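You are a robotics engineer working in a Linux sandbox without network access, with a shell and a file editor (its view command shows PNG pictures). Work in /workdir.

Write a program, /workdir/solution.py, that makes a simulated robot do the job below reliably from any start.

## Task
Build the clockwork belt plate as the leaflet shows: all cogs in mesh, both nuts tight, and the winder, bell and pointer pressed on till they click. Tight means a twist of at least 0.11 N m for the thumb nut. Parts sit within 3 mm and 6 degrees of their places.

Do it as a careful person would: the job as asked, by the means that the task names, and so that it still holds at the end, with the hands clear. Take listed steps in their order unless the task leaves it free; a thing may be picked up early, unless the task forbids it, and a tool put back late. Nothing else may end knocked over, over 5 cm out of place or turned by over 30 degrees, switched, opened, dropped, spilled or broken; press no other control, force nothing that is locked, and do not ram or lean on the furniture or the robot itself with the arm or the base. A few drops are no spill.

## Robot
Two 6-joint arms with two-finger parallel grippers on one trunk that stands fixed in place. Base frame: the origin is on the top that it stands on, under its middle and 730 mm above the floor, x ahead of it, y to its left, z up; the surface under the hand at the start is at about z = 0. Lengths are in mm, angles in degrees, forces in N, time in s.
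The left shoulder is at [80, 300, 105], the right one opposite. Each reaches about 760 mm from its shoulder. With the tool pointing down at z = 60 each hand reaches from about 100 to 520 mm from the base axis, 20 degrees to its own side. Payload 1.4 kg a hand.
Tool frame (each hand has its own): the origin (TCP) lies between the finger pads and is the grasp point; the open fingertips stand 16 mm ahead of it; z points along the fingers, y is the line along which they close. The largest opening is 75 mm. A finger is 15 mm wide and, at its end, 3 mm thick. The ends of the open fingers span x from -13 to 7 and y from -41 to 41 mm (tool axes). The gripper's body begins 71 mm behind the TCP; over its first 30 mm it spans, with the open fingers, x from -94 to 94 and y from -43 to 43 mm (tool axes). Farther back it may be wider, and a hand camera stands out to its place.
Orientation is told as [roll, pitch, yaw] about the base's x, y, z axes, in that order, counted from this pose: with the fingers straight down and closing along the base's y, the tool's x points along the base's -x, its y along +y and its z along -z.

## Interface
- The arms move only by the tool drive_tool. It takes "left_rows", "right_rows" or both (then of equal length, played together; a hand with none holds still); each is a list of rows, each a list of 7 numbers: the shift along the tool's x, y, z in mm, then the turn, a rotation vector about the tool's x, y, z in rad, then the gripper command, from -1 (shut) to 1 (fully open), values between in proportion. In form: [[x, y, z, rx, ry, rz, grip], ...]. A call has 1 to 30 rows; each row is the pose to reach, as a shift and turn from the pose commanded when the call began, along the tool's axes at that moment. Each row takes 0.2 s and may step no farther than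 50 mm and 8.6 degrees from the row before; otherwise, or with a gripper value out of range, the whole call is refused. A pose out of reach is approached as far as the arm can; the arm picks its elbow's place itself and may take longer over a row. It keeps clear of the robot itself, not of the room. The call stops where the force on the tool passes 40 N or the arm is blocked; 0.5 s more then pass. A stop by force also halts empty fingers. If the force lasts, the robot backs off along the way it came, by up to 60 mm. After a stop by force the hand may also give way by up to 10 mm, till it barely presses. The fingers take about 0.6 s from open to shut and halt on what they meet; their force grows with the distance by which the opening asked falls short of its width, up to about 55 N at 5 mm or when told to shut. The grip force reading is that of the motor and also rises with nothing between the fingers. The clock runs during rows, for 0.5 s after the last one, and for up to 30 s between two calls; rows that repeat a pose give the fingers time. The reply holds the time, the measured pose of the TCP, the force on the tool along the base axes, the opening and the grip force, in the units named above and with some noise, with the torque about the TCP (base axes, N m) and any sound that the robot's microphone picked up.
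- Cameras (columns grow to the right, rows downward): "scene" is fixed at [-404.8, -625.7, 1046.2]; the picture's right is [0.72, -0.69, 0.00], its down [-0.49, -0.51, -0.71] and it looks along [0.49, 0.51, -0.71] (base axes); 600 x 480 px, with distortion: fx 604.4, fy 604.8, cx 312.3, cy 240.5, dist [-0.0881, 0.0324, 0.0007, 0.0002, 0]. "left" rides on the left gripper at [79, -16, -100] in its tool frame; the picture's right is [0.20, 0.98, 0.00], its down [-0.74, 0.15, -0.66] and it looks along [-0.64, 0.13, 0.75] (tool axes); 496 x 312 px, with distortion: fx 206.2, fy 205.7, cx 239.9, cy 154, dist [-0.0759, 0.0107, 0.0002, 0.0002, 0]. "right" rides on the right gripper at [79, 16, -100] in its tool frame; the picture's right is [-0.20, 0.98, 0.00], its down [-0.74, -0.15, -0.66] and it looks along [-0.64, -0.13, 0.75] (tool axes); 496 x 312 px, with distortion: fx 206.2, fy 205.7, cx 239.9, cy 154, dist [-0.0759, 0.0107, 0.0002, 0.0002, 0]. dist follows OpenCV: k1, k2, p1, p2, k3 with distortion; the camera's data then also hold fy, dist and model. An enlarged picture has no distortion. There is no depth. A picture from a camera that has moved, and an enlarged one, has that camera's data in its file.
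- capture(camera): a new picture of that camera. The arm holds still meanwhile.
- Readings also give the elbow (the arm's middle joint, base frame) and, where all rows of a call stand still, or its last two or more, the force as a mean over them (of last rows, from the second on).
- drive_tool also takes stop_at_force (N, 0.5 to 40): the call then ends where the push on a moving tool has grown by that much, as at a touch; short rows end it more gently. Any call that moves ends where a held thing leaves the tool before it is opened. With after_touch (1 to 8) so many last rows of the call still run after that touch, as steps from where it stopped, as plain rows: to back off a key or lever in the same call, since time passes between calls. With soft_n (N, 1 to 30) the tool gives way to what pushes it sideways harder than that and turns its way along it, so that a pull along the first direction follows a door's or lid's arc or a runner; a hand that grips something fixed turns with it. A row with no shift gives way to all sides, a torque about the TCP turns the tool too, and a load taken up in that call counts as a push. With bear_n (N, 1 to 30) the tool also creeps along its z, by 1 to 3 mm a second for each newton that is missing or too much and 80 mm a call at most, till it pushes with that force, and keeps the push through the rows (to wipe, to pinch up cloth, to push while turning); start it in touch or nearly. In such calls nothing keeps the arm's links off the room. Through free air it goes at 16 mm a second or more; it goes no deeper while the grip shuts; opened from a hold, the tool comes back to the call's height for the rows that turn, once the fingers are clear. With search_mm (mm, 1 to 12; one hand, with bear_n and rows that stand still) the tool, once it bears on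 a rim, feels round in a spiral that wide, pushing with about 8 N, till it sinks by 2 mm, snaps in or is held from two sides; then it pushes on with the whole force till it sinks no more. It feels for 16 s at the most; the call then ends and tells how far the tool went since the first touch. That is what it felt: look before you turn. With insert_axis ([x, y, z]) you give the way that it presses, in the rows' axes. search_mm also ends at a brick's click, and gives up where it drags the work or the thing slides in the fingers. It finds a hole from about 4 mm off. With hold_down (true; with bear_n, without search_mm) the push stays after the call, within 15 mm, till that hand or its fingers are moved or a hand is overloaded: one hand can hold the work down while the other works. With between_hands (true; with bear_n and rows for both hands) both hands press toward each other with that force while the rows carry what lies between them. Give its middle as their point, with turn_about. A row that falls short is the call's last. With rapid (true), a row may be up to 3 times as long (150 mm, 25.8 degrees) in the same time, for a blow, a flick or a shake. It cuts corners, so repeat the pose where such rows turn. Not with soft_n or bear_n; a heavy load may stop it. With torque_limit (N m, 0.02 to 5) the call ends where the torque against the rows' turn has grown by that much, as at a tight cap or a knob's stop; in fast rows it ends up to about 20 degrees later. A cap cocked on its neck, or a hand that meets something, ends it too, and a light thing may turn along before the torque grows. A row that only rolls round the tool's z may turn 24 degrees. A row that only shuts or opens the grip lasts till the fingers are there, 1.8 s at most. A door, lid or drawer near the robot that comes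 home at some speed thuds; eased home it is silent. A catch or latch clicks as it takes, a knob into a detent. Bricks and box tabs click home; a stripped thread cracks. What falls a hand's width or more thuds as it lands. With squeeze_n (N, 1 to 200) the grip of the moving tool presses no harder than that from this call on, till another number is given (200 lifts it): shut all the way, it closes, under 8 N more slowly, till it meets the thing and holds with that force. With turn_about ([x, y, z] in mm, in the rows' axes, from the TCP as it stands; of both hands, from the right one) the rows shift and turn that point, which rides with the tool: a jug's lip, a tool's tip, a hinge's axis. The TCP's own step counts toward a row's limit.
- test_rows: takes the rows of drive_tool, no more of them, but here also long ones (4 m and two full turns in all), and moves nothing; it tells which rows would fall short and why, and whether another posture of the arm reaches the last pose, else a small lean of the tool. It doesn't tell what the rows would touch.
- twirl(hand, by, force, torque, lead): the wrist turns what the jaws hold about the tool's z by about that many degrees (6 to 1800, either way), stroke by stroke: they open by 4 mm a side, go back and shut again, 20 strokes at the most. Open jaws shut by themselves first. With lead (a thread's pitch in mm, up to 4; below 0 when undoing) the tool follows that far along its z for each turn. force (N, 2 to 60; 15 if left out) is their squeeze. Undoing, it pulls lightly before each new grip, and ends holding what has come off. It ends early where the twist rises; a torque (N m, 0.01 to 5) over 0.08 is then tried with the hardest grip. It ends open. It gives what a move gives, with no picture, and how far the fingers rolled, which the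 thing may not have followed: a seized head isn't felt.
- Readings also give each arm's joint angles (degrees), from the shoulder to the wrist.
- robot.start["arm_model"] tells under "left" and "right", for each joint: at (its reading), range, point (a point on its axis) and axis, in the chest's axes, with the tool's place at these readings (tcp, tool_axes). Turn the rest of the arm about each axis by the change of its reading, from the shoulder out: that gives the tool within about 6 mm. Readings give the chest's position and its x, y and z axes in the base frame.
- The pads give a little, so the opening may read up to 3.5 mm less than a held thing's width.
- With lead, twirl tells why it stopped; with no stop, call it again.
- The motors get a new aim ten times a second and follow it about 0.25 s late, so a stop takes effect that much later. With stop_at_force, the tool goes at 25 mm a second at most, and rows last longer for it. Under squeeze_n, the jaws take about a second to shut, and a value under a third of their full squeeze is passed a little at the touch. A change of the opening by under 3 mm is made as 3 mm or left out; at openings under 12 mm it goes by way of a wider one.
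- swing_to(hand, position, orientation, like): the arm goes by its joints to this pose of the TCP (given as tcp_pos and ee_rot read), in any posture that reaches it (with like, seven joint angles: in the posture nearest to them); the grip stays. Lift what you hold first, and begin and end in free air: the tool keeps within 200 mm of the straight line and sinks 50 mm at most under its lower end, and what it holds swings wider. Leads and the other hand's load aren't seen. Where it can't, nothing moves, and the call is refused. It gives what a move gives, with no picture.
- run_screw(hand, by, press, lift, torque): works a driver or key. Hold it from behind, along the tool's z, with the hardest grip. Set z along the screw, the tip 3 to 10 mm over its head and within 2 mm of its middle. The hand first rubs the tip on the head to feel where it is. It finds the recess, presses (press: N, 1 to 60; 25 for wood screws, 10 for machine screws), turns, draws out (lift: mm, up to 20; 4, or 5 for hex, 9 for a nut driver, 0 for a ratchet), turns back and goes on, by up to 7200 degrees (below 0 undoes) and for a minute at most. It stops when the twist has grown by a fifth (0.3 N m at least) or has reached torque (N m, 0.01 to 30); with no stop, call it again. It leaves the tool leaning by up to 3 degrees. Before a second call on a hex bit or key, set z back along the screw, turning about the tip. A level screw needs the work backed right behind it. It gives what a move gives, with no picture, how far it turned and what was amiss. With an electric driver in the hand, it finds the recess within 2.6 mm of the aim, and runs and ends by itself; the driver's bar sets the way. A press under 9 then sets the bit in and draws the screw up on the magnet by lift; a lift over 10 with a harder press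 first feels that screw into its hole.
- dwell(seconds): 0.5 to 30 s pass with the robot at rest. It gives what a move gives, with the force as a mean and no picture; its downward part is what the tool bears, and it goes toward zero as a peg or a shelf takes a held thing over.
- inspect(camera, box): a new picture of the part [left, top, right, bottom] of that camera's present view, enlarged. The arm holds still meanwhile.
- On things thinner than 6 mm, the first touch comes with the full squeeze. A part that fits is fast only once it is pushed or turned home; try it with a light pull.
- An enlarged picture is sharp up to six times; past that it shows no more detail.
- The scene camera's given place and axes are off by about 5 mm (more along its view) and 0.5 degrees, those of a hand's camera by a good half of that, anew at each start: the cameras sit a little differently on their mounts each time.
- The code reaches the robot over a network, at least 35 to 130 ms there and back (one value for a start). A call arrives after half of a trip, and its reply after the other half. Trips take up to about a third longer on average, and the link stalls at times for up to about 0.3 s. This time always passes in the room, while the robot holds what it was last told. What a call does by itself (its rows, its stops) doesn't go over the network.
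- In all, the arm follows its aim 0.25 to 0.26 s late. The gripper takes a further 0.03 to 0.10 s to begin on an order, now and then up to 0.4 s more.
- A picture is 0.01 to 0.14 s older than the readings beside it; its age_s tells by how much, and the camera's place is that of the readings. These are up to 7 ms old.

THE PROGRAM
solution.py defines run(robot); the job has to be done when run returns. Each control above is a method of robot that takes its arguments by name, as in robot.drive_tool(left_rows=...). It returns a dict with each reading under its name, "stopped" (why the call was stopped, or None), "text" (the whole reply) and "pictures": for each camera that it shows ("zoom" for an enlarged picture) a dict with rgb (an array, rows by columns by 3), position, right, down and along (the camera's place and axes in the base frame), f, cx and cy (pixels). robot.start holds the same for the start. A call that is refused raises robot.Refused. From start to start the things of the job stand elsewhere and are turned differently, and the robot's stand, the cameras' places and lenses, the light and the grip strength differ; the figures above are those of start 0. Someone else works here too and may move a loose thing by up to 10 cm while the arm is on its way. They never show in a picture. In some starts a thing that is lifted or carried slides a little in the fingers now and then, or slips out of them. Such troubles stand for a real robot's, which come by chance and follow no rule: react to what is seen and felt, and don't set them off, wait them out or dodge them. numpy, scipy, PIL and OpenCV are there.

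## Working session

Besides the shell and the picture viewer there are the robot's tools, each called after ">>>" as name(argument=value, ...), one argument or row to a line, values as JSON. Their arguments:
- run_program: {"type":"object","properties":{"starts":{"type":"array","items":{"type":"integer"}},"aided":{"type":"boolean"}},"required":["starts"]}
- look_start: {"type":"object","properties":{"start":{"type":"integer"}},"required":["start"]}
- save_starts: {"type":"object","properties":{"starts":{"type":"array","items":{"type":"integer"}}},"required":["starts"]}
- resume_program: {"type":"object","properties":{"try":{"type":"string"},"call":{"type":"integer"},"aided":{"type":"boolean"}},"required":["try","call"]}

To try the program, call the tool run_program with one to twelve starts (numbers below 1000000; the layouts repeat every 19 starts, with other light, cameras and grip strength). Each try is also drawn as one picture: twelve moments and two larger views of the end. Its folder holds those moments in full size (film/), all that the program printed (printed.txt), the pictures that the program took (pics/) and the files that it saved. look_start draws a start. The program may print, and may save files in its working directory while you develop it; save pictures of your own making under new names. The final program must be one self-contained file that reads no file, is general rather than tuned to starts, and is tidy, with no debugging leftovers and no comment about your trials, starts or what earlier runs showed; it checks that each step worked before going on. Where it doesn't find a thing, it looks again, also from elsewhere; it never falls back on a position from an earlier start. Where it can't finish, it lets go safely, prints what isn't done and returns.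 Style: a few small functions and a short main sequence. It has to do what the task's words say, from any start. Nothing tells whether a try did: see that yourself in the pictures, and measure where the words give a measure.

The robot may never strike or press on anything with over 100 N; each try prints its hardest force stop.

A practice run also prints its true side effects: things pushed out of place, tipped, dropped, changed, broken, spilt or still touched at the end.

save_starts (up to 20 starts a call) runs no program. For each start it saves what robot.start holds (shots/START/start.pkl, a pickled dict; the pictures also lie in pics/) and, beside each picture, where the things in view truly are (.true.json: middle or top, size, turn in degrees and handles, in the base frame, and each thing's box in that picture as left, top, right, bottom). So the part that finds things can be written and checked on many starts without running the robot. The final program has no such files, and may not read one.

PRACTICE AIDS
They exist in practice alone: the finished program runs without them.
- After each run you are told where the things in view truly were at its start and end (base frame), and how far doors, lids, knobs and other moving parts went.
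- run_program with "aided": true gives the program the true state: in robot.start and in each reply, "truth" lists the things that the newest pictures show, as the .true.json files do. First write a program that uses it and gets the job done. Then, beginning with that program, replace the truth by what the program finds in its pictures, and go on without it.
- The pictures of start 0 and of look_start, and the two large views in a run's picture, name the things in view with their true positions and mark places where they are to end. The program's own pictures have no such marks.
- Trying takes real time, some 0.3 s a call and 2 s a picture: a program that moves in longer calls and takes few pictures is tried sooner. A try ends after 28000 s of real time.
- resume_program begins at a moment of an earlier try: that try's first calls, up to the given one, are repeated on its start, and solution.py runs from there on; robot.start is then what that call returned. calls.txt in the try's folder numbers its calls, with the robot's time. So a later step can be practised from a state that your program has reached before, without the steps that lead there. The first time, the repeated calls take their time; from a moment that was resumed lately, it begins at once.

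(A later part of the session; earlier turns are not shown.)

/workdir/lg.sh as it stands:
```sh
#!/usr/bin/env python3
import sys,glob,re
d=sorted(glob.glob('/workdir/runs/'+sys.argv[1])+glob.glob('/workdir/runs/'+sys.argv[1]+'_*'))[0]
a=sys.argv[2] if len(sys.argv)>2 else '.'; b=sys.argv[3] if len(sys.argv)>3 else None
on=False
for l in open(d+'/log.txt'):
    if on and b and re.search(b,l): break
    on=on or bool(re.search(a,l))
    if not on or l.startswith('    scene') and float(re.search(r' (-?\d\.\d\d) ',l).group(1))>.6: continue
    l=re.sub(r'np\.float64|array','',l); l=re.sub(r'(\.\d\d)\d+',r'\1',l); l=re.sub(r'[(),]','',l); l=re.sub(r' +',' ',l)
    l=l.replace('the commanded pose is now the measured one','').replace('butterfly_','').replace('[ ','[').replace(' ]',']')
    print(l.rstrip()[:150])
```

View /workdir/view/a.png

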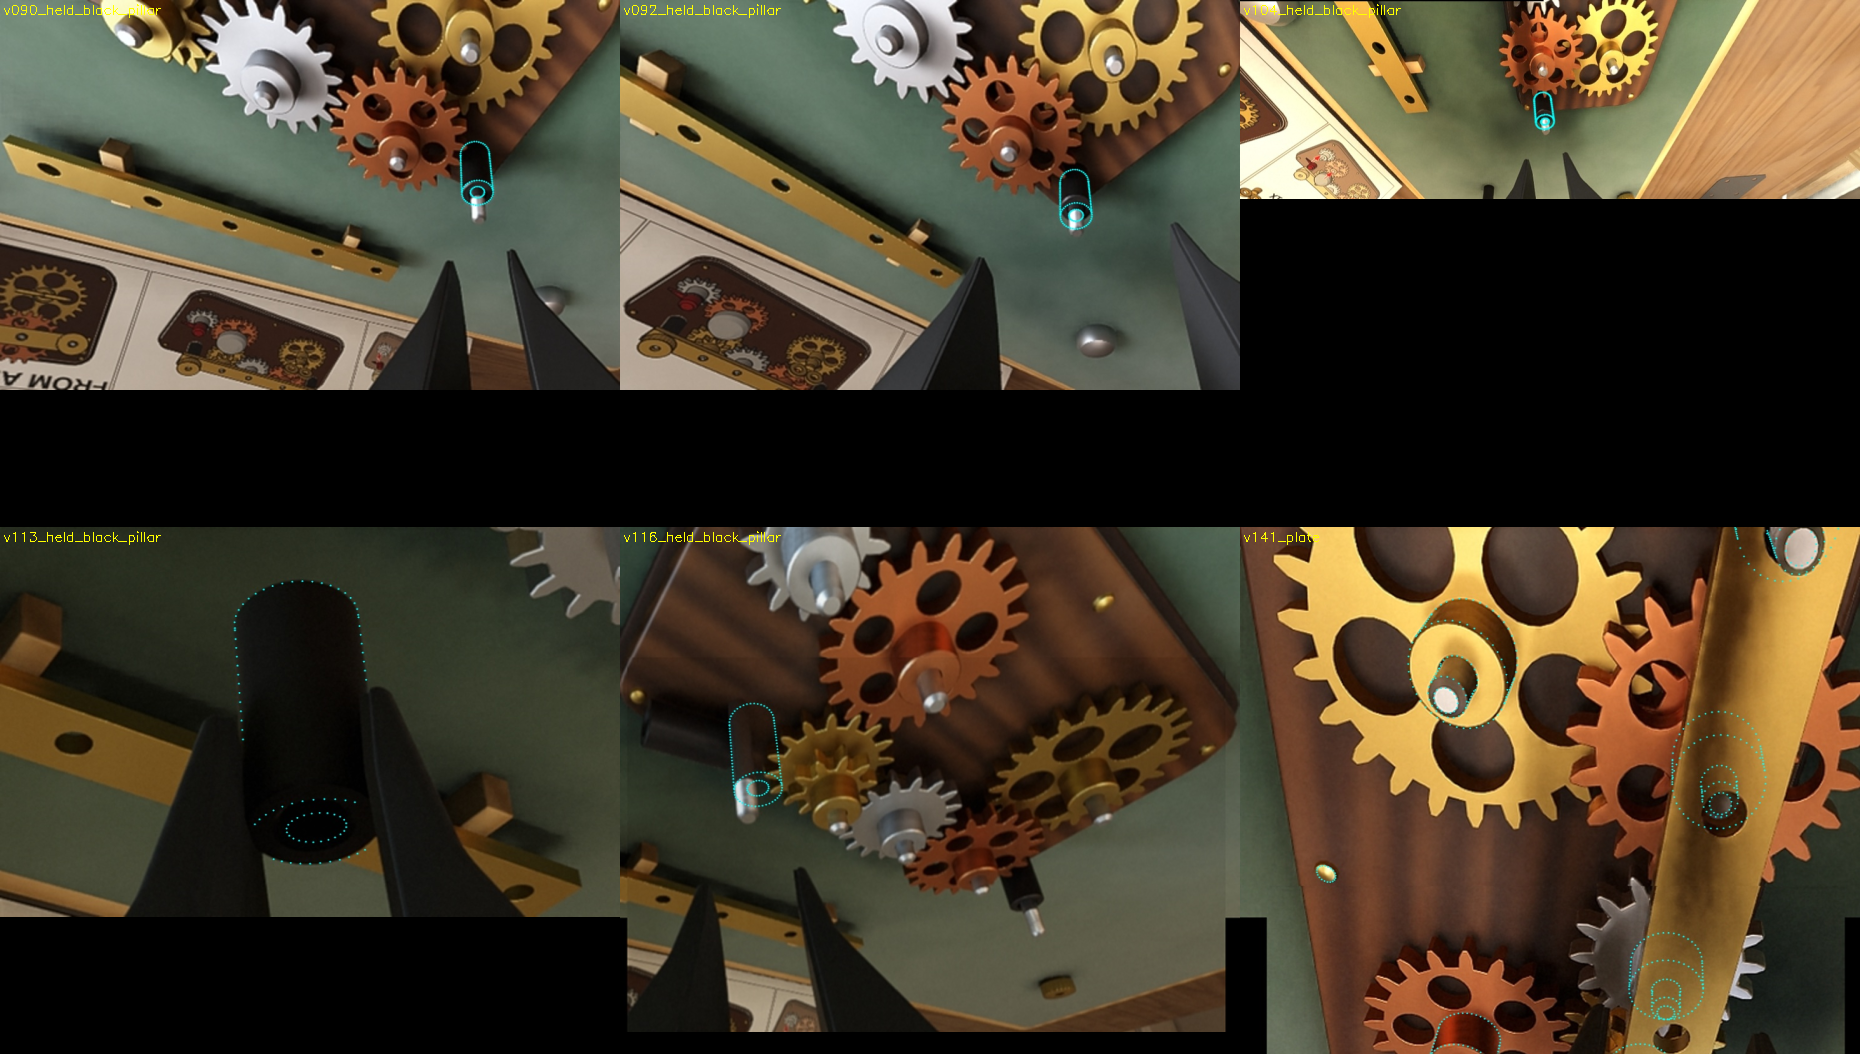

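```bash
cd /workdir; f() { ./lg.sh 026_start$1 "step $2" "step $3" | grep -v " gap \|^ \[\|_plate 0.[6-9]\|_held_.* 0.[6-9]" | cut -c1-120 | head -${4:-40}; }; echo "## 26"; f 26 0 1 8; f 26 2 3 12; f 26 4 6 44;  f 26 8 9 22; f 26 12 15 40; echo "## 27"; f 27 3 4 12
```

```text
## 26
== step 0 cream collar: call 2 2 s sim 2
 scene gold double cog 0.59 [463.81 255.45 20.29] 25.3
 scene single copper cog 0.53 [455.95 138.63 22.63] 23.1
 scene middle silver cog 0.52 [467.17 89.29 16.59] 24.2
 scene silver bell 0.51 [466.34 -40.03 24.96] 26.2
 scene black pillar 0.40 [207.54 349.54 8.65] 1.9
 scene black pillar 0.40 [207.54 349.54 8.65] 1.9
cream collar [394.53 499.11 8.33] left 5.47
== step 2 copper double cog: call 95 571 s sim 165
copper double cog [117.65 52.66 0.47] left 1.07
 v024_loose_copper_double_cog 0.91 [115.18 54.89 2.77] 0.2
 v025_loose_single_copper_cog 0.89 [115.9 53.99 10.59] 2.3
 loose [115.35 54.71 2.32] 2.31
 ! 104 drive_tool stopped in row 5 left hand: the held thing left the tool;  ['stopped in row 5 left hand: the held thin
Setback: the left arm stopped: stopped in row 5 left hand: the held thing left the tool; .
 scene gold double cog 0.59 [297.06 360.49 9.68] 0.6
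 scene single copper cog 0.54 [457.16 180.36 21.97] 22.7
 scene middle silver cog 0.54 [466. 110.47 17.3] 23.6
 scene silver bell 0.57 [473.44 -29.63 16.36] 24.0
 scene black pillar 0.23 [131.28 342.18 -0.33] 0.9
== step 4 middle silver cog: call 166 892 s sim 296
middle silver cog [466. 110.47 17.3] left 9.30
 v046_loose_middle_silver_cog 0.14 [479.23 135.69 12.63] 24.1
Setback: the middle silver cog is not where it was.
 scene single copper cog 0.55 [456.13 180.93 22.65] 22.8
 scene middle silver cog 0.55 [467.05 111.39 16.58] 23.8
 scene middle silver cog 0.57 [467.42 60.58 16.62] 25.4
 scene silver bell 0.57 [473.23 -29.68 16.47] 24.1
 scene black pillar 0.38 [141.07 344.02 1.98] 19.8
 scene black pillar 0.38 [141.07 344.02 1.98] 19.8
middle silver cog [467.42 60.58 16.62] left 14.88
 v048_loose_middle_silver_cog 0.13 [479.49 67.46 18.28] 18.8
Setback: the middle silver cog is not where it was.
 scene single copper cog 0.52 [456.24 218.52 22.73] 22.4
 scene middle silver cog 0.55 [466.49 148.34 17.26] 23.1
 scene silver bell 0.56 [473.33 -29.6 16.4] 24.2
 scene black pillar 0.21 [128.21 441.69 -0.15] 2.6
 scene black pillar 0.21 [128.21 441.69 -0.15] 2.6
middle silver cog [466.49 148.34 17.26] left 15.05
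 v050_loose_middle_silver_cog 0.12 [480.06 145.08 18.89] 22.0
Setback: the middle silver cog is not where it was.
 scene single copper cog 0.53 [457.1 176.08 21.97] 22.5
 scene silver bell 0.57 [473.41 -29.49 16.35] 24.1
 scene black pillar 0.42 [207.58 349.48 8.69] 1.9
 scene black pillar 0.42 [207.58 349.48 8.69] 1.9
middle silver cog [465.23 242.26 18.73] left 13.28
 v052_loose_middle_silver_cog 0.11 [477.96 250.8 9.31] 21.7
Setback: the middle silver cog is not where it was.
 scene single copper cog 0.55 [456.12 182.09 22.63] 22.9
 scene middle silver cog 0.53 [466.92 251.82 17.1] 22.8
 scene middle silver cog 0.54 [465.98 120.36 17.28] 23.5
 scene middle silver cog 0.57 [465.38 56.46 17.98] 25.5
 scene middle silver cog 0.51 [217.91 366.6 8.94] 0.5
 scene silver bell 0.57 [473.18 -29.7 16.49] 24.1
 scene black pillar 0.31 [-3.14 61.29 -0.39] 1.1
 scene black pillar 0.31 [-3.14 61.29 -0.39] 1.1
middle silver cog [217.91 366.6 8.94] left 5.84
 v054_loose_middle_silver_cog 0.80 [216.19 367.14 10.43] 0.7
 loose [216.31 367.33 10.02] 1.01
 depth 6.5 1.35 [1.25 -1.52]
 depth 9 1.05 [0.43 -0.08]
 depth 9 0.98 [-0.05 0.93]
 depth 9 8.21 [0.43 0.2]
 seat 0 -0.40 [0.3 -0.5 1.1]
== step 8 black pillar: call 496 2192 s sim 904
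black pillar [494.82 341.88 20.87] left 6.32
 v129_loose_black_pillar 0.00 None
Setback: the black pillar is not where it was.
 v130_plate 0.58 [275.49 199.77 -2.22 0.01 -0.03 0.08] 1210
 scene silver bell 0.58 [474.44 -28.79 15.7] 24.1
 scene black pillar 0.35 [-2.86 61.01 -0.21] 1.5
 v131_loose_black_pillar 0.68 [498.03 351.09 17.55] 0.7
black pillar [498.03 351.09 17.55] left 4.99
 v132_loose_black_pillar 0.21 [494.98 358.45 27.02] 21.9
Setback: the black pillar is not where it was.
 v133_plate 0.58 [275.47 199.75 -2.21 0.01 -0.03 0.08] 1210
 scene silver bell 0.56 [474.47 -28.94 15.68] 24.1
 scene black pillar 0.36 [-2.47 61.43 -0.27] 1.5
 v134_loose_black_pillar 0.00 None
 v135_loose_black_pillar 0.38 [395.09 251.79 8.32] 3.1
 v136_loose_black_pillar 0.20 [563.8 526.55 -0.22] 0.4
 v137_loose_black_pillar 0.39 [388.74 363.01 8.74] 8.0
 v138_loose_black_pillar 0.94 [363.01 189.02 8.69] 8.8
black pillar [363.01 189.02 8.69] left 3.14
 v139_loose_black_pillar 0.00 None
Setback: the black pillar is not where it was.
== step 12 butterfly winder: call 907 4365 s sim 1583
butterfly winder [448.53 302.49 38.25] left inf
Setback: there is no way to bring the butterfly winder within reach.
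 scene silver bell 0.55 [473.46 -28.97 16.33] 24.1
butterfly winder [451.26 222.13 35.22] left inf
Setback: there is no way to bring the butterfly winder within reach.
 scene butterfly winder 0.60 [450.98 221.87 36.08] 122.0
 scene silver bell 0.56 [473.35 -28.98 16.39] 24.1
butterfly winder [452.8 272.61 34.53] left inf
Setback: there is no way to bring the butterfly winder within reach.
 scene butterfly winder 0.58 [463.11 531.84 22.41] 119.9
 scene silver bell 0.57 [474.49 -28.82 15.66] 24.1
butterfly winder [463.11 531.84 22.41] left inf
Setback: there is no way to bring the butterfly winder within reach.
 scene butterfly winder 0.57 [463.44 566.16 22.28] 120.7
 scene silver bell 0.55 [473.64 -29. 16.22] 24.0
butterfly winder [463.44 566.16 22.28] left inf
Setback: there is no way to bring the butterfly winder within reach.
FAILED butterfly winder Traceback most recent call last:
 File "solution.py" line 1678 in run
 try: installbenchpart
 ~~~~~~~^^^^^^^^^^^^
 File "solution.py" line 1580 in install
 raise Troublef"the {part.name} could not be fitted"
<run_path>.Trouble: the butterfly winder could not be fitted

== step 13 silver bell: call 946 4962 s sim 1623
silver bell [473.64 -29. 16.22] right 13.60
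 v211_plate 0.19 [276.65 207.89 1.21 -1.59 1.15 -5.41] 1022
 v212_plate 0.19 [274.09 209.53 0.83 -1.68 -1.39 -1.88] 615
 v213_plate 0.16 [280.68 217.36 0.59 0.1 0.59 -7.57] 957
 v214_plate 0.12 [275.66 223.46 6.45 1.02 -1.35 -2.8] 1126
 v215_plate 0.29 [279.89 214.96 -0.44 -1.42 1.69 -4.62] 356
Setback: the right camera does not find the plate.
 scene butterfly winder 0.58 [463.41 528.82 22.27] 119.9
 scene silver bell 0.57 [472.77 -27.6 16.76] 24.2
silver bell [472.77 -27.6 16.76] right 14.27
 v217_plate 0.19 [279.65 214.22 2.49 -0.88 1.31 -5.23] 944
 v218_plate 0.24 [277.68 211.49 4.05 -0.6 -2.89 -8.33] 504
 v219_plate 0.20 [273.27 212.27 0.85 -0.78 -1.03 -2.08] 965
## 27
== step 3 gold double cog: call 193 975 s sim 320
 v056_plate 0.53 [302.63 54.2 -0.97 -0.02 0.02 0.51] 1126
 scene gold double cog 0.48 [179. 263.64 5.88] 17.4
 scene silver bell 0.55 [457. 346.73 8.91] 1.0
 scene black pillar 0.58 [177.61 265. 5.2] 14.9
 v057_loose_gold_double_cog 0.17 [70.85 338.12 0.34] 3.8
 v058_loose_gold_double_cog 0.72 [175.97 266.96 8.28] 17.4
gold double cog [175.97 266.96 8.28] left 18.63
 v059_loose_gold_double_cog 0.70 [176.43 267.56 4.83] 16.9
 v060_loose_middle_silver_cog 0.59 [176.51 267.54 4.88] 17.8
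 loose [175.94 267.8 5.69] -0.81
Setback: there is no way to take the gold double cog.
```

View /workdir/runs/026_start26/film.png

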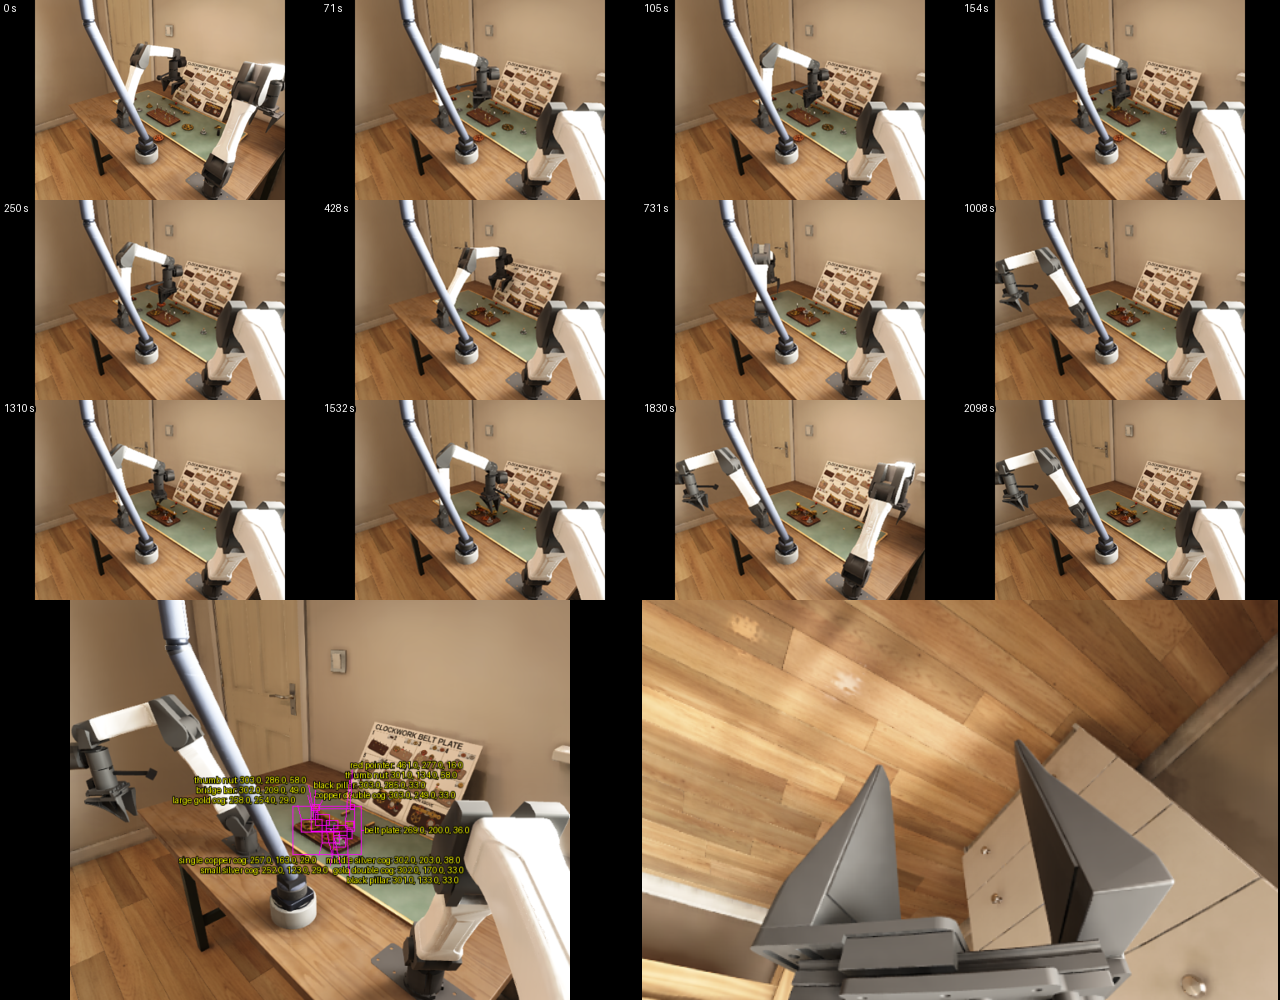

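```bash
cd /workdir && wc -l src/*.py && cat src/a_geom.py src/b_view.py
```

```text
  144 src/a_geom.py
   83 src/b_view.py
  152 src/c_shape.py
  154 src/d_kit.py
  196 src/e_arm.py
  126 src/f_find.py
  165 src/g_bench.py
  151 src/h_plan.py
  163 src/i_skill.py
  196 src/j_fit.py
   39 src/k_main.py
 1569 total
"""Builds the clockwork belt plate. Lengths are in mm, angles in degrees, poses are 4 x 4."""
import contextlib
import functools
import itertools
import math
import re
import time
from dataclasses import dataclass

import cv2
import numpy as np
from scipy import fft
from scipy.optimize import least_squares
from scipy.spatial.transform import Rotation

# ---------------------------------------------------------------- geometry

X, Y, Z = np.eye(3)
inv = np.linalg.inv
norm = np.linalg.norm


class Trouble(Exception):
    """A step did not work."""


class Stopped(Trouble):
    """An arm was stopped on its way."""


def shift(x=0.0, y=0.0, z=0.0):
    T = np.eye(4)
    T[:3, 3] = x, y, z
    return T


def turn(axis, angle):
    T = np.eye(4)
    T[:3, :3] = cv2.Rodrigues(math.radians(angle) * np.asarray(axis, float))[0]
    return T


def from_vector(v):
    """The pose for a shift and a rotation vector."""
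    return shift(*v[:3]) @ turn(v[3:], 1)


def to_vector(T):
    return np.r_[T[:3, 3], Rotation.from_matrix(T[:3, :3]).as_rotvec(degrees=True)]


def apply(T, points):
    return points @ T[:3, :3].T + T[:3, 3]


def at(T, position):
    """The pose T, moved to another position."""
    return shift(*(position - T[:3, 3])) @ T


def along_sight(eye, T, rise):
    """The pose T, slid along the line of sight till it is that much higher."""
    ray = T[:3, 3] - eye
    return shift(*ray * rise / ray[2]) @ T


def heading(T):
    return math.degrees(math.atan2(T[1, 0], T[0, 0]))


def levelled(T, height=0.0):
    return shift(*T[:2, 3], height) @ turn(Z, heading(T))


def tilt(T):
    return math.degrees(math.acos(np.clip(T[2, 2], -1, 1)))


def unit(v):
    return v / (norm(v, axis=-1, keepdims=True) + 1e-9)


# ---------------------------------------------------------------- kinematics

SIDE = {"left": 1, "right": -1}
DOWN = turn(Y, 180)
SHOULDER, UPPER_ARM, FOREARM, BEND, WRIST = 20.0, 264.0, 252.24, 13.76, 74.0
FLANGE = shift(44.0, 0, 166.3)
LOWEST = np.array([-148, -88, 2, -88, 2, -118.0])
HIGHEST = np.array([173, 118, 175, 88, 178, 118.0])
HAND_BALLS = np.array([(-23, 0, -21, 49), (-28, 27, -92, 49), (-40, -24, -73, 39), (-39, 21, -175, 50),
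                       (66, -15, -100, 22.0)])  # middle, radius
TRUNK_RODS = np.array([(0, 0, 0, 0, 0, 900, 10), (0, 0, 0, 0, 0, 10, 65),
                       (60, 300, 0, 0, 0, 72, 80), (60, -300, 0, 0, 0, 250, 80.0)])  # start, run, radius


def arm_base(hand):
    return np.array([60, 300 * SIDE[hand], 105.0])


def forward(hand, q):
    """The tool's pose for six joint angles."""
    s = SIDE[hand]
    a, b = math.radians(q[1]), math.radians(q[1] + q[2] - BEND)
    wrist = shift(SHOULDER + UPPER_ARM * math.sin(a) + FOREARM * math.sin(b), 0,
                  UPPER_ARM * math.cos(a) + FOREARM * math.cos(b))
    return (shift(*arm_base(hand)) @ turn(Z, -s * q[0]) @ wrist @ turn(Y, sum(q[1:4]) - 180)
            @ shift(z=-WRIST) @ turn(X, s * (q[4] - 90)) @ turn(Z, s * q[5]) @ DOWN @ FLANGE)


def inverse(hand, T):
    """The joint angles for a tool pose; beyond the arm's length the elbow comes out straight."""
    s = SIDE[hand]
    w = T[:3, 3] - T[:3, :3] @ FLANGE[:3, 3] - arm_base(hand)
    yaw = math.degrees(math.atan2(w[1], w[0]))
    R = turn(Z, -yaw) @ T @ DOWN
    pitch, side, roll = math.atan2(R[0, 2], R[2, 2]), -math.asin(R[1, 2]), math.atan2(R[1, 0], R[1, 1])
    r, h = math.hypot(w[0], w[1]) - SHOULDER + WRIST * math.sin(pitch), w[2] + WRIST * math.cos(pitch)
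    c = min(1, max(-1, (r * r + h * h - UPPER_ARM ** 2 - FOREARM ** 2) / (2 * UPPER_ARM * FOREARM)))
    lift = math.atan2(r, h) - math.atan2(FOREARM * math.sqrt(1 - c * c), UPPER_ARM + FOREARM * c)
    q2, q3 = math.degrees(lift), math.degrees(math.acos(c)) + BEND
    return np.array([-s * yaw, q2, q3, math.degrees(pitch) + 180 - q2 - q3,
                     90 + s * math.degrees(side), s * math.degrees(roll)])


def body_gap(q):
    """How far the left hand, or the right one alike, stays from the pole, the arms' bases and its upper arm."""
    centres = apply(forward("left", q), HAND_BALLS[:, :3])[:, None]
    shoulder = shift(*arm_base("left")) @ turn(Z, -q[0]) @ shift(SHOULDER) @ turn(Y, q[1])
    rods = np.vstack([TRUNK_RODS, np.r_[shoulder[:3, 3], UPPER_ARM * shoulder[:3, 2], 45]])
    offsets, along = centres - rods[:, :3], rods[:, 3:6]
    share = ((offsets * along).sum(axis=2) / (along ** 2).sum(axis=1)).clip(0, 1)
    return (norm(offsets - share[..., None] * along, axis=2) - rods[:, 6] - HAND_BALLS[:, 3:]).min()


def slack(q):
    """How far the joints are from their limits, the elbow from straight and the hand from the robot's body."""
    return min((q - LOWEST).min(), (HIGHEST - q).min(), q[2] - BEND - 15, 4.5 + body_gap(q) / 6)


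def tool_reading(reply, hand):
    T = shift(*reply[hand + "_tcp_pos"])
    T[:3, :3] = Rotation.from_euler("xyz", reply[hand + "_ee_rot"], degrees=True).as_matrix()
    return T @ DOWN
# ---------------------------------------------------------------- pictures

class View:
    """A picture without distortion, with its camera's pose, focal length and centre."""

    def __init__(self, rgb, pose, focal, centre):
        self.rgb, self.pose, self.focal, self.centre = rgb, pose, focal, centre
        self.smooth = cv2.GaussianBlur(np.sqrt(rgb.astype(np.float32) + 8), (0, 0), 0.8)
        self.covered = (rgb.max(axis=2) == 0).astype(np.uint8)
        self.screens = []  # each tells which points, given in the camera's frame, it hides

    @property
    def eye(self):
        return self.pose[:3, 3]

    def pixels(self, points):
        local = apply(inv(self.pose), points)
        return local[..., :2] / np.maximum(local[..., 2:], 1) * self.focal + self.centre

    def shows(self, pixels):
        return sample(1 - self.covered, pixels.reshape(-1, 1, 2)).ravel() > 0

    def grain(self, point):
        """The width of a pixel at that point."""
        return apply(inv(self.pose), point)[2] / self.focal

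    def edges(self, pixels, normals, reach):
        """For each pixel: how far along its normal the best edge lies, and how strong it is."""
        steps = np.arange(-reach - 1, reach + 1.01, 0.5)
        lines = pixels[:, None] + steps[:, None] * normals[:, None]
        along = (normals[:, ::-1] * [1, -1])[:, None]
        colour = sum(sample(self.smooth, lines + k * along) for k in (-1, 0, 1)) / 3
        slope, steps = norm(colour[:, 2:] - colour[:, :-2], axis=2), steps[2:-2]
        before, here, after = slope[:, :-2], slope[:, 1:-1], slope[:, 2:]
        peaks = here * (here >= after) * (here > before)
        best = np.arange(len(pixels)), (peaks * np.exp(-(steps / reach) ** 2)).argmax(axis=1)
        vertex = (before - after)[best] / ((before + after - 2 * here)[best] - 1e-9)
        return steps[best[1]] + np.clip(vertex / 4, -0.5, 0.5), peaks[best]


def sample(image, pixels):
    return cv2.remap(image, pixels.astype(np.float32), None, cv2.INTER_LINEAR)


def camera_pose(picture):
    T = shift(*picture["position"])
    T[:3, :3] = Rotation.from_matrix(np.column_stack([picture[k] for k in ("right", "down", "along")])).as_matrix()
    return T


def photograph(robot, camera, pose, points, zoom):
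    """One view of all the points, put together from enlarged pictures."""
    lens = robot.start["pictures"][camera]
    size = np.array(lens["rgb"].shape[1::-1])
    local = apply(inv(pose), points)
    rays = local[:, :2] / np.maximum(local[:, 2:], 1)
    r2 = (rays ** 2).sum(axis=1, keepdims=True)
    spots = rays * (1 + lens["dist"][0] * r2 + lens["dist"][1] * r2 ** 2) * lens["f"] + [lens["cx"], lens["cy"]]
    hull = cv2.convexHull(np.clip(spots, 0, size).astype(np.float32))
    low, span = hull.min(axis=(0, 1)), np.ptp(hull, axis=(0, 1))
    count = np.maximum(np.ceil(span * zoom / size - 0.25), 1).astype(int)
    tile = size * np.clip(((span / count + 4) / size).max(), 1 / 6, 1)
    tiles = []
    for index in np.ndindex(*count):
        corner = np.clip(low + (np.array(index) + 0.5) * span / count - tile / 2, 0, size - tile)
        frame = (corner + tile * [[0, 0], [1, 0], [1, 1], [0, 1]]).astype(np.float32)
        if not tiles or cv2.intersectConvexConvex(hull, frame)[0] > 0:
            box = [int(round(v)) for v in (*corner, *(corner + tile))]
            tiles.append(robot.inspect(camera=camera, box=box)["pictures"]["zoom"])
    return View(*stitch(tiles, pose))


def stitch(tiles, pose):
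    focal = max(t["f"] for t in tiles)
    spans = np.array([[(np.array(corner) - [t["cx"], t["cy"]]) * focal / t["f"]
                       for corner in ((0, 0), t["rgb"].shape[1::-1])] for t in tiles])
    centre = -spans[:, 0].min(axis=0)
    width, height = np.round(spans[:, 1].max(axis=0) + centre).astype(int)
    rgb = np.zeros((height, width, 3), np.uint8)
    for t, span in zip(tiles, spans):
        warp = np.column_stack([np.eye(2) * focal / t["f"], span[0] + centre])
        cv2.warpAffine(np.maximum(t["rgb"], 1), warp, (width, height), rgb, borderMode=cv2.BORDER_TRANSPARENT)
    return rgb, pose, focal, centre
```

```bash
cd /workdir && cat src/c_shape.py src/d_kit.py
```

```text
# ---------------------------------------------------------------- shapes

class Shape:
    """A thing's sharp edges and its round bodies, which have outlines and hide what is behind them."""

    def __init__(self, edges=(), bodies=()):
        self.edges = np.vstack([np.zeros((0, 6)), *edges])  # rows of point and direction
        self.bodies = list(bodies)  # (frame at the foot, lower radius, upper radius, height, smooth)

    def __add__(self, other):
        return Shape([self.edges, other.edges], self.bodies + other.bodies)

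    def placed(self, T):
        return Shape([move_edges(T, self.edges)], [(T @ frame, *rest) for frame, *rest in self.bodies])

    def seen_from(self, eye):
        edges = [self.edges]
        for frame, r0, r1, height, smooth in self.bodies:
            x, y, z = apply(inv(frame), eye)
            sine = (r0 + (r1 - r0) * z / height) / (math.hypot(x, y) + 1e-9)
            if smooth and height > 2 and abs(sine) < 1:
                for a in math.atan2(y, x) + np.array([1, -1]) * math.acos(sine):
                    ends = [(r * math.cos(a), r * math.sin(a), h) for r, h in ((r0, 0), (r1, height))]
                    edges.append(move_edges(frame, path(ends)))
        edges = np.vstack(edges)
        return edges[~self.hides(edges[:, :3], eye)]

    def hides(self, points, eye):
        hidden = np.zeros(len(points), bool)
        for frame, r0, r1, height, _ in self.bodies:
            start = apply(inv(frame), points)
            ray = apply(inv(frame), eye) - start
            ends = np.sort(([0.05, height - 0.05] - start[:, 2:]) / ray[:, 2:], axis=1).clip(0, 1)
            nearest = -(start * ray)[:, :2].sum(axis=1) / (ray[:, :2] ** 2).sum(axis=1)
            inside = start + nearest.clip(*ends.T)[:, None] * ray
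            radius = r0 + (r1 - r0) * inside[:, 2] / height
            hidden |= (ends[:, 1] > ends[:, 0]) & (norm(inside[:, :2], axis=1) < radius - 0.05)
        return hidden


def move_edges(T, edges):
    return np.hstack([apply(T, edges[:, :3]), edges[:, 3:] @ T[:3, :3].T])


def path(corners, spacing=1.2):
    edges = []
    for a, b in itertools.pairwise(np.array(corners, float)):
        count = max(1, round(norm(b - a) / spacing))
        edges += [np.r_[a + (b - a) * (k + 0.5) / count, unit(b - a)] for k in range(count)]
    return np.array(edges)


def circle(radius, z):
    a = np.linspace(0, 2 * np.pi, 12 + 4 * int(radius), endpoint=False)
    return np.column_stack([radius * np.cos(a), radius * np.sin(a), z + 0 * a, -np.sin(a), np.cos(a), 0 * a])


def body(r0, z0, r1, z1, smooth=True):
    return shift(z=z0), r0, r1, z1 - z0, smooth


def sleeve(radius, bottom, top, bore=None):
    rims = [circle(radius, bottom), circle(radius, top)] + ([circle(bore, top)] if bore else [])
    return Shape(rims, [body(radius, bottom, radius, top)])


def match_poses(view, plane, reach, shape, poses, grain=0.6):
    """Slides the shape along a plane's x and y, within reach; gives the best (score, pose) for each pose."""
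    grain = max(grain, view.grain(plane[:3, 3]))
    eye, drawings = apply(inv(plane), view.eye), []
    for pose in poses:
        edges = move_edges(inv(plane) @ pose, shape.seen_from(apply(inv(pose), view.eye)))
        start, end = ((eye + (points - eye) * eye[2] / (eye[2] - points[:, 2:]))[:, :2] / grain
                      for points in (edges[:, :3], edges[:, :3] + 0.01 * edges[:, 3:]))
        drawings.append((start.round().astype(int), (unit(end - start) @ [1, 1j]) ** 2))
    steps = int(reach / grain)
    half = min(400, steps + max(abs(spots).max() for spots, _ in drawings) + 3)
    size = cv2.getOptimalDFTSize(2 * half)
    field = fft.fft2(edge_directions(view, plane @ shift(-half * grain, -half * grain), grain, size))
    results = []
    for pose, (spots, directions) in zip(poses, drawings):
        template = np.zeros((size, size), np.complex64)
        np.add.at(template, tuple(spots.T[::-1] % size), directions / len(spots))
        scores = fft.ifft2(field * fft.fft2(template).conj()).real
        scores = scores[half - steps:half + steps + 1, half - steps:half + steps + 1]
        cell = np.array(np.unravel_index(scores.argmax(), scores.shape))[::-1]
        results.append((scores.max(), shift(*plane[:3, :2] @ (cell - steps) * grain) @ pose))
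    return results


def facing(view, point):
    """The plane through a point that is square to the line of sight."""
    up = unit(view.eye - point)
    side = unit(np.cross(view.pose[:3, 1], up))
    plane = shift(*point)
    plane[:3, :3] = np.column_stack([side, np.cross(up, side), up])
    return plane


def edge_directions(view, plane, grain, size):
    """The view, laid flat on a plane, as complex numbers that hold twice the angle of its edges."""
    cells = np.dstack([*np.mgrid[:2 * size, :2 * size][::-1] - 0.5, np.zeros((2 * size, 2 * size))])
    pixels = view.pixels(apply(plane, cells * grain / 2))
    image = cv2.resize(sample(view.smooth, pixels), (size, size), interpolation=cv2.INTER_AREA)
    shown = cv2.erode(sample(1 - view.covered, pixels[::2, ::2]), np.ones((5, 5)))
    slope = (cv2.Sobel(image, -1, 0, 1) - 1j * cv2.Sobel(image, -1, 1, 0)) / 8
    field = shown * (slope ** 2).sum(axis=2) / ((abs(slope) ** 2).sum(axis=2) + 0.25 ** 2)
    return cv2.GaussianBlur(np.dstack([field.real, field.imag]), (0, 0), 1.0) @ np.array([1, 1j], np.complex64)


def projected(view, shape, pose):
    """The edge points of a shape that the view shows, their pixels and the edges' normals there."""
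    edges = move_edges(pose, shape.seen_from(apply(inv(pose), view.eye)))
    pixels = view.pixels(edges[:, :3])
    normals = unit(view.pixels(edges[:, :3] + 0.01 * edges[:, 3:]) - pixels)[:, ::-1] * [1, -1]
    shown = view.shows(pixels + 3 * normals) & view.shows(pixels - 3 * normals)
    for hides in view.screens:
        shown &= ~hides(apply(inv(view.pose), edges[:, :3]))
    return edges[shown, :3], pixels[shown], normals[shown]


def agreement(view, shape, pose):
    """For each edge point that is shown: 1 if the view has such an edge there, about 0 if not."""
    _, pixels, normals = projected(view, shape, pose)
    if len(pixels) < 12:
        return np.zeros(1)
    steps = np.stack([normals, normals[:, ::-1] * [1, -1]], axis=1)
    slopes = sample(view.smooth, pixels[:, None] + steps) - sample(view.smooth, pixels[:, None] - steps)
    across, along = (slopes ** 2).sum(axis=2).T
    return (across - along) / (across + along + 0.5 ** 2)


def refine(view, shape, guess, doubt, reaches=(1.6, 1.0, 0.6, 0.5)):
    """Fits a pose to the view's edges; doubt is that of the guess, in shift and turn along the world's axes."""
    change, pose = np.zeros(6), guess
    for reach in reaches:
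        points, pixels, normals = projected(view, shape, pose)
        if len(points) < 12:
            break
        grain = view.grain(points.mean(axis=0))
        window = max(1.5, reach / grain)
        offsets, strengths = view.edges(pixels, normals, round(window))
        across = np.column_stack([((view.pixels(points + 0.01 * axis) - pixels) * normals).sum(axis=1) / 0.01
                                  for axis in (X, Y, Z)])
        slopes = np.hstack([across, np.radians(np.cross(points - pose[:3, 3], across))])
        wanted, prior = offsets + slopes @ change, np.diag(1 / np.square(doubt))
        trust = np.minimum(strengths / 0.5, 1) ** 2 * (grain / (0.06 + grain / 5)) ** 2 * min(1, 30 / len(points))
        for _ in range(4):
            weights = trust / (1 + ((wanted - slopes @ change) / (0.5 * window)) ** 2) ** 2
            change = np.linalg.solve(slopes.T * weights @ slopes + prior, slopes.T * weights @ wanted)
        pose = at(turn(change[3:], 1) @ guess, guess[:3, 3] + change[:3])
    return pose
# ---------------------------------------------------------------- the kit

# Places on the plate are told from its middle, with x away from the robot and z from the table.
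BOARD_TOP, BAR_STAND, PLATE_TOP, WASHER_TOP, BAR_TOP = 9.0, 19.0, 19.5, 19.8, 52.5
BOARD_MIDDLE, BOARD_HALF = np.array([52.0, 0.5]), np.array([165.0, 430.0])
FIXTURES = [(75, -247, 5, 19)] + [(137 + x, y, 6, 19) for x in (-13, 13) for y in (-56, 56)]  # x, y, radius, top
PINS = {"left post": (31, 86.5, 63.0), "right post": (31, -65.5, 63.0),
        "back left": (31, 49.5, 52.9), "back middle": (31, 4, 52.9), "back right": (31, -29, 52.9),
        "front left": (-14.26, 54.21, 48.0), "front middle": (-13.82, -36.95, 48.0),
        "front right": (-18.05, -77.21, 48.0)}
BAR_MIDDLE = 10.5
CAPS = "winder", "bell", "pointer"


@dataclass
class Hold:
    """Where the fingers may take a part."""
    width: float
    height: float  # over its foot: of the fingertips if it stands, of the pads' middle if it lies
    yaws: tuple = tuple(range(0, 360, 15))


@dataclass(eq=False)
class Part:
    name: str
    kind: str
    shape: Shape
    radius: float
    height: float
    hold: Hold
    pin: str
    seat: float  # height of its foot once it is fitted
    period: float = 0  # the turn after which it looks alike; 0 if it is round
    yaw_step: float = 360
    lying_holds: tuple = ()
    pose: np.ndarray = None  # while it is loose and its place is known
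    yaw: float = None  # on the plate, once it is on its pin
    fast: bool = False  # it was felt or heard to go home
    fitted: bool = False  # and was seen there, too
    unseen: int = 0  # looks in a row that did not show it on its pin
    setbacks: int = 0

    @property
    def on_pin(self):
        return self.yaw is not None

    def solids(self):
        """Its bodies, those of a cog with their teeth."""
        teeth = 5.2 * (self.kind == "cog")
        return [(frame, r0 + teeth * (not smooth), r1 + teeth * (not smooth), height, smooth)
                for frame, r0, r1, height, smooth in self.shape.bodies]

    def hull(self):
        """Points on which it may rest."""
        rims = [apply(frame, circle(radius, z)[::2, :3]) for frame, r0, r1, height, _ in self.solids
                for radius, z in ((r0, 0), (r1, height))]
        return np.vstack([self.shape.edges[::3, :3], *rims])

    def home(self, yaw):
        """Its pose on the plate."""
        x, y, _ = PINS[self.pin]
        return shift(x, BAR_MIDDLE if self.kind == "bar" else y, self.seat) @ turn(Z, yaw)

    @property
    def drop(self):
        """How far it goes down its pin."""
        return PINS[self.pin][2] - self.seat


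def plate_shape():
    shape = Shape()
    for name, (x, y, top) in PINS.items():
        pin = Shape([circle(1.82, top), circle(2.98, top - 1.37)], [body(2.98, WASHER_TOP, 2.98, top - 1.37)])
        if "post" not in name:
            pin += Shape([circle(8.04, WASHER_TOP)])
        shape += pin.placed(shift(x, y))
    for x, y in (-43.0, 92.48), (-46.96, 0.39), (-44.99, -91.58), (43.05, -93.52):
        shape += Shape([circle(2.02, 19.7)]).placed(shift(x, y))
    return shape


def wheel(teeth, top):
    pitch = 1.25 * teeth
    root = pitch - 3.05
    flank = np.array([(root + 0.3, 1.38 + 0.017 * teeth, top), (pitch - 0.3, 1.2 + 0.017 * teeth, top),
                      (pitch + 2.15, 0.5, top)])
    gap = move_edges(turn(Z, 180 / teeth), path([(root, -1.2, top), (root, 1.2, top)]))
    tooth = np.vstack([path(flank, 1.6), path(flank * [1, -1, 1], 1.6), path([flank[2], flank[2] * [1, -1, 1]]), gap])
    return Shape([move_edges(turn(Z, 360 * k / teeth), tooth) for k in range(teeth)],
                 [body(root, top - 6, root, top, smooth=False)])


def cog(name, wheels, height, pin, seat=WASHER_TOP):
    """A cog from its wheels, each as (teeth, top), the largest first."""
    teeth, deck = wheels[0][0], max(top for _, top in wheels)
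    shape = sleeve(8, deck, height - 0.15, 3.12)
    for count, top in wheels:  # the teeth of a wheel under the largest one don't show
        shape += wheel(count, top) if top >= wheels[0][1] else Shape([], wheel(count, top).bodies)
    return Part(name, "cog", shape, 1.25 * teeth + 2.2, height, Hold(16, deck + 1.5), pin, seat, 360 / teeth, 90 / teeth)


def spacer(name, kind, height, grip_height, pin, seat):
    shape = Shape([circle(7, 0.4), circle(7, height - 0.4), circle(3.15, height - 1)], [body(7, 0.4, 7, height - 1)])
    return Part(name, kind, shape, 7, height, Hold(14, grip_height), pin, seat)


def bridge_bar():
    shape = Shape([path([(9, 88, 5), (9, -88, 5), (-9, -88, 5), (-9, 88, 5), (9, 88, 5)], 2.5)])
    for x, y, _ in PINS.values():
        if x > 0:
            shape += Shape([circle(3.6, 5)]).placed(shift(y=y - BAR_MIDDLE))
    for y in range(-80, 81, 10):
        shape += Shape([], [body(8.9, 0, 8.9, 5, smooth=False)]).placed(shift(y=y))
    return Part("bridge bar", "bar", shape, 88, 5, Hold(18, -2.5, (90, 270)), "left post", BAR_TOP - 5, 360, 1.5)


def thumb_nut(pin):
    shape = sleeve(11.7, 3.7, 13, 3.25) + Shape([], [body(7, 0, 7, 3.7, smooth=False)])
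    return Part("thumb nut", "nut", shape, 12, 13, Hold(23.5, 3.5), pin, BAR_TOP)


def pointer():
    tail = [path([(7, 2.55 * s, 2.3), (19.5, 0.3 * s, 2.3)]) for s in (1, -1)]
    shape = sleeve(7, 0, 10.2) + Shape([circle(5.1, 13), *tail], [body(7, 10.2, 5.1, 13)])
    hold = Hold(14, 3.5, (0, 15, 30, 150, 165, 180, 195, 210, 330, 345))  # the tail shows between the fingers
    return Part("red pointer", "pointer", shape, 21, 13, hold, "front right", 38.0, 360, 12)


def bell():
    shape = Shape([circle(16.9, 0), circle(14, 14)], [body(16.9, 0, 16.9, 9), body(16.9, 9, 14, 14, smooth=False)])
    return Part("silver bell", "bell", shape, 17, 18, Hold(34, 1.5), "front middle", 38.0)


def winder():
    wing = sleeve(9.7, -2, 2, 4.42) + Shape([circle(4.42, -2)])
    shape = sum((wing.placed(shift(0, y, 22.8) @ turn(Y, 90)) for y in (-10.05, 10.05)), sleeve(6, 0, 10.9))
    return Part("butterfly winder", "winder", shape, 33, 33, Hold(39.5, 19, (0, 180)), "front left", 38.0, 360, 7,
                (Hold(39.5, 22.8, (0, 180)), Hold(12, 3.5, tuple(range(0, 360, 9)))))


def leaflet():
    """The parts, in the order of the leaflet's steps."""
    return [spacer("cream collar", "collar", 10, 2, "back middle", WASHER_TOP),
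            cog("large gold cog", [(24, 6)], 18, "front left"),
            cog("copper double cog", [(20, 16), (12, 6)], 26, "back left"),
            cog("gold double cog", [(16, 6), (10, 16)], 26, "back right"),
            cog("middle silver cog", [(16, 6)], 16, "back middle", WASHER_TOP + 10),
            cog("single copper cog", [(20, 6)], 18, "front middle"),
            cog("small silver cog", [(12, 6)], 18, "front right"),
            spacer("black pillar", "pillar", 28, 19, "left post", PLATE_TOP),
            spacer("black pillar", "pillar", 28, 19, "right post", PLATE_TOP),
            bridge_bar(), thumb_nut("left post"), thumb_nut("right post"), winder(), bell(), pointer()]
```

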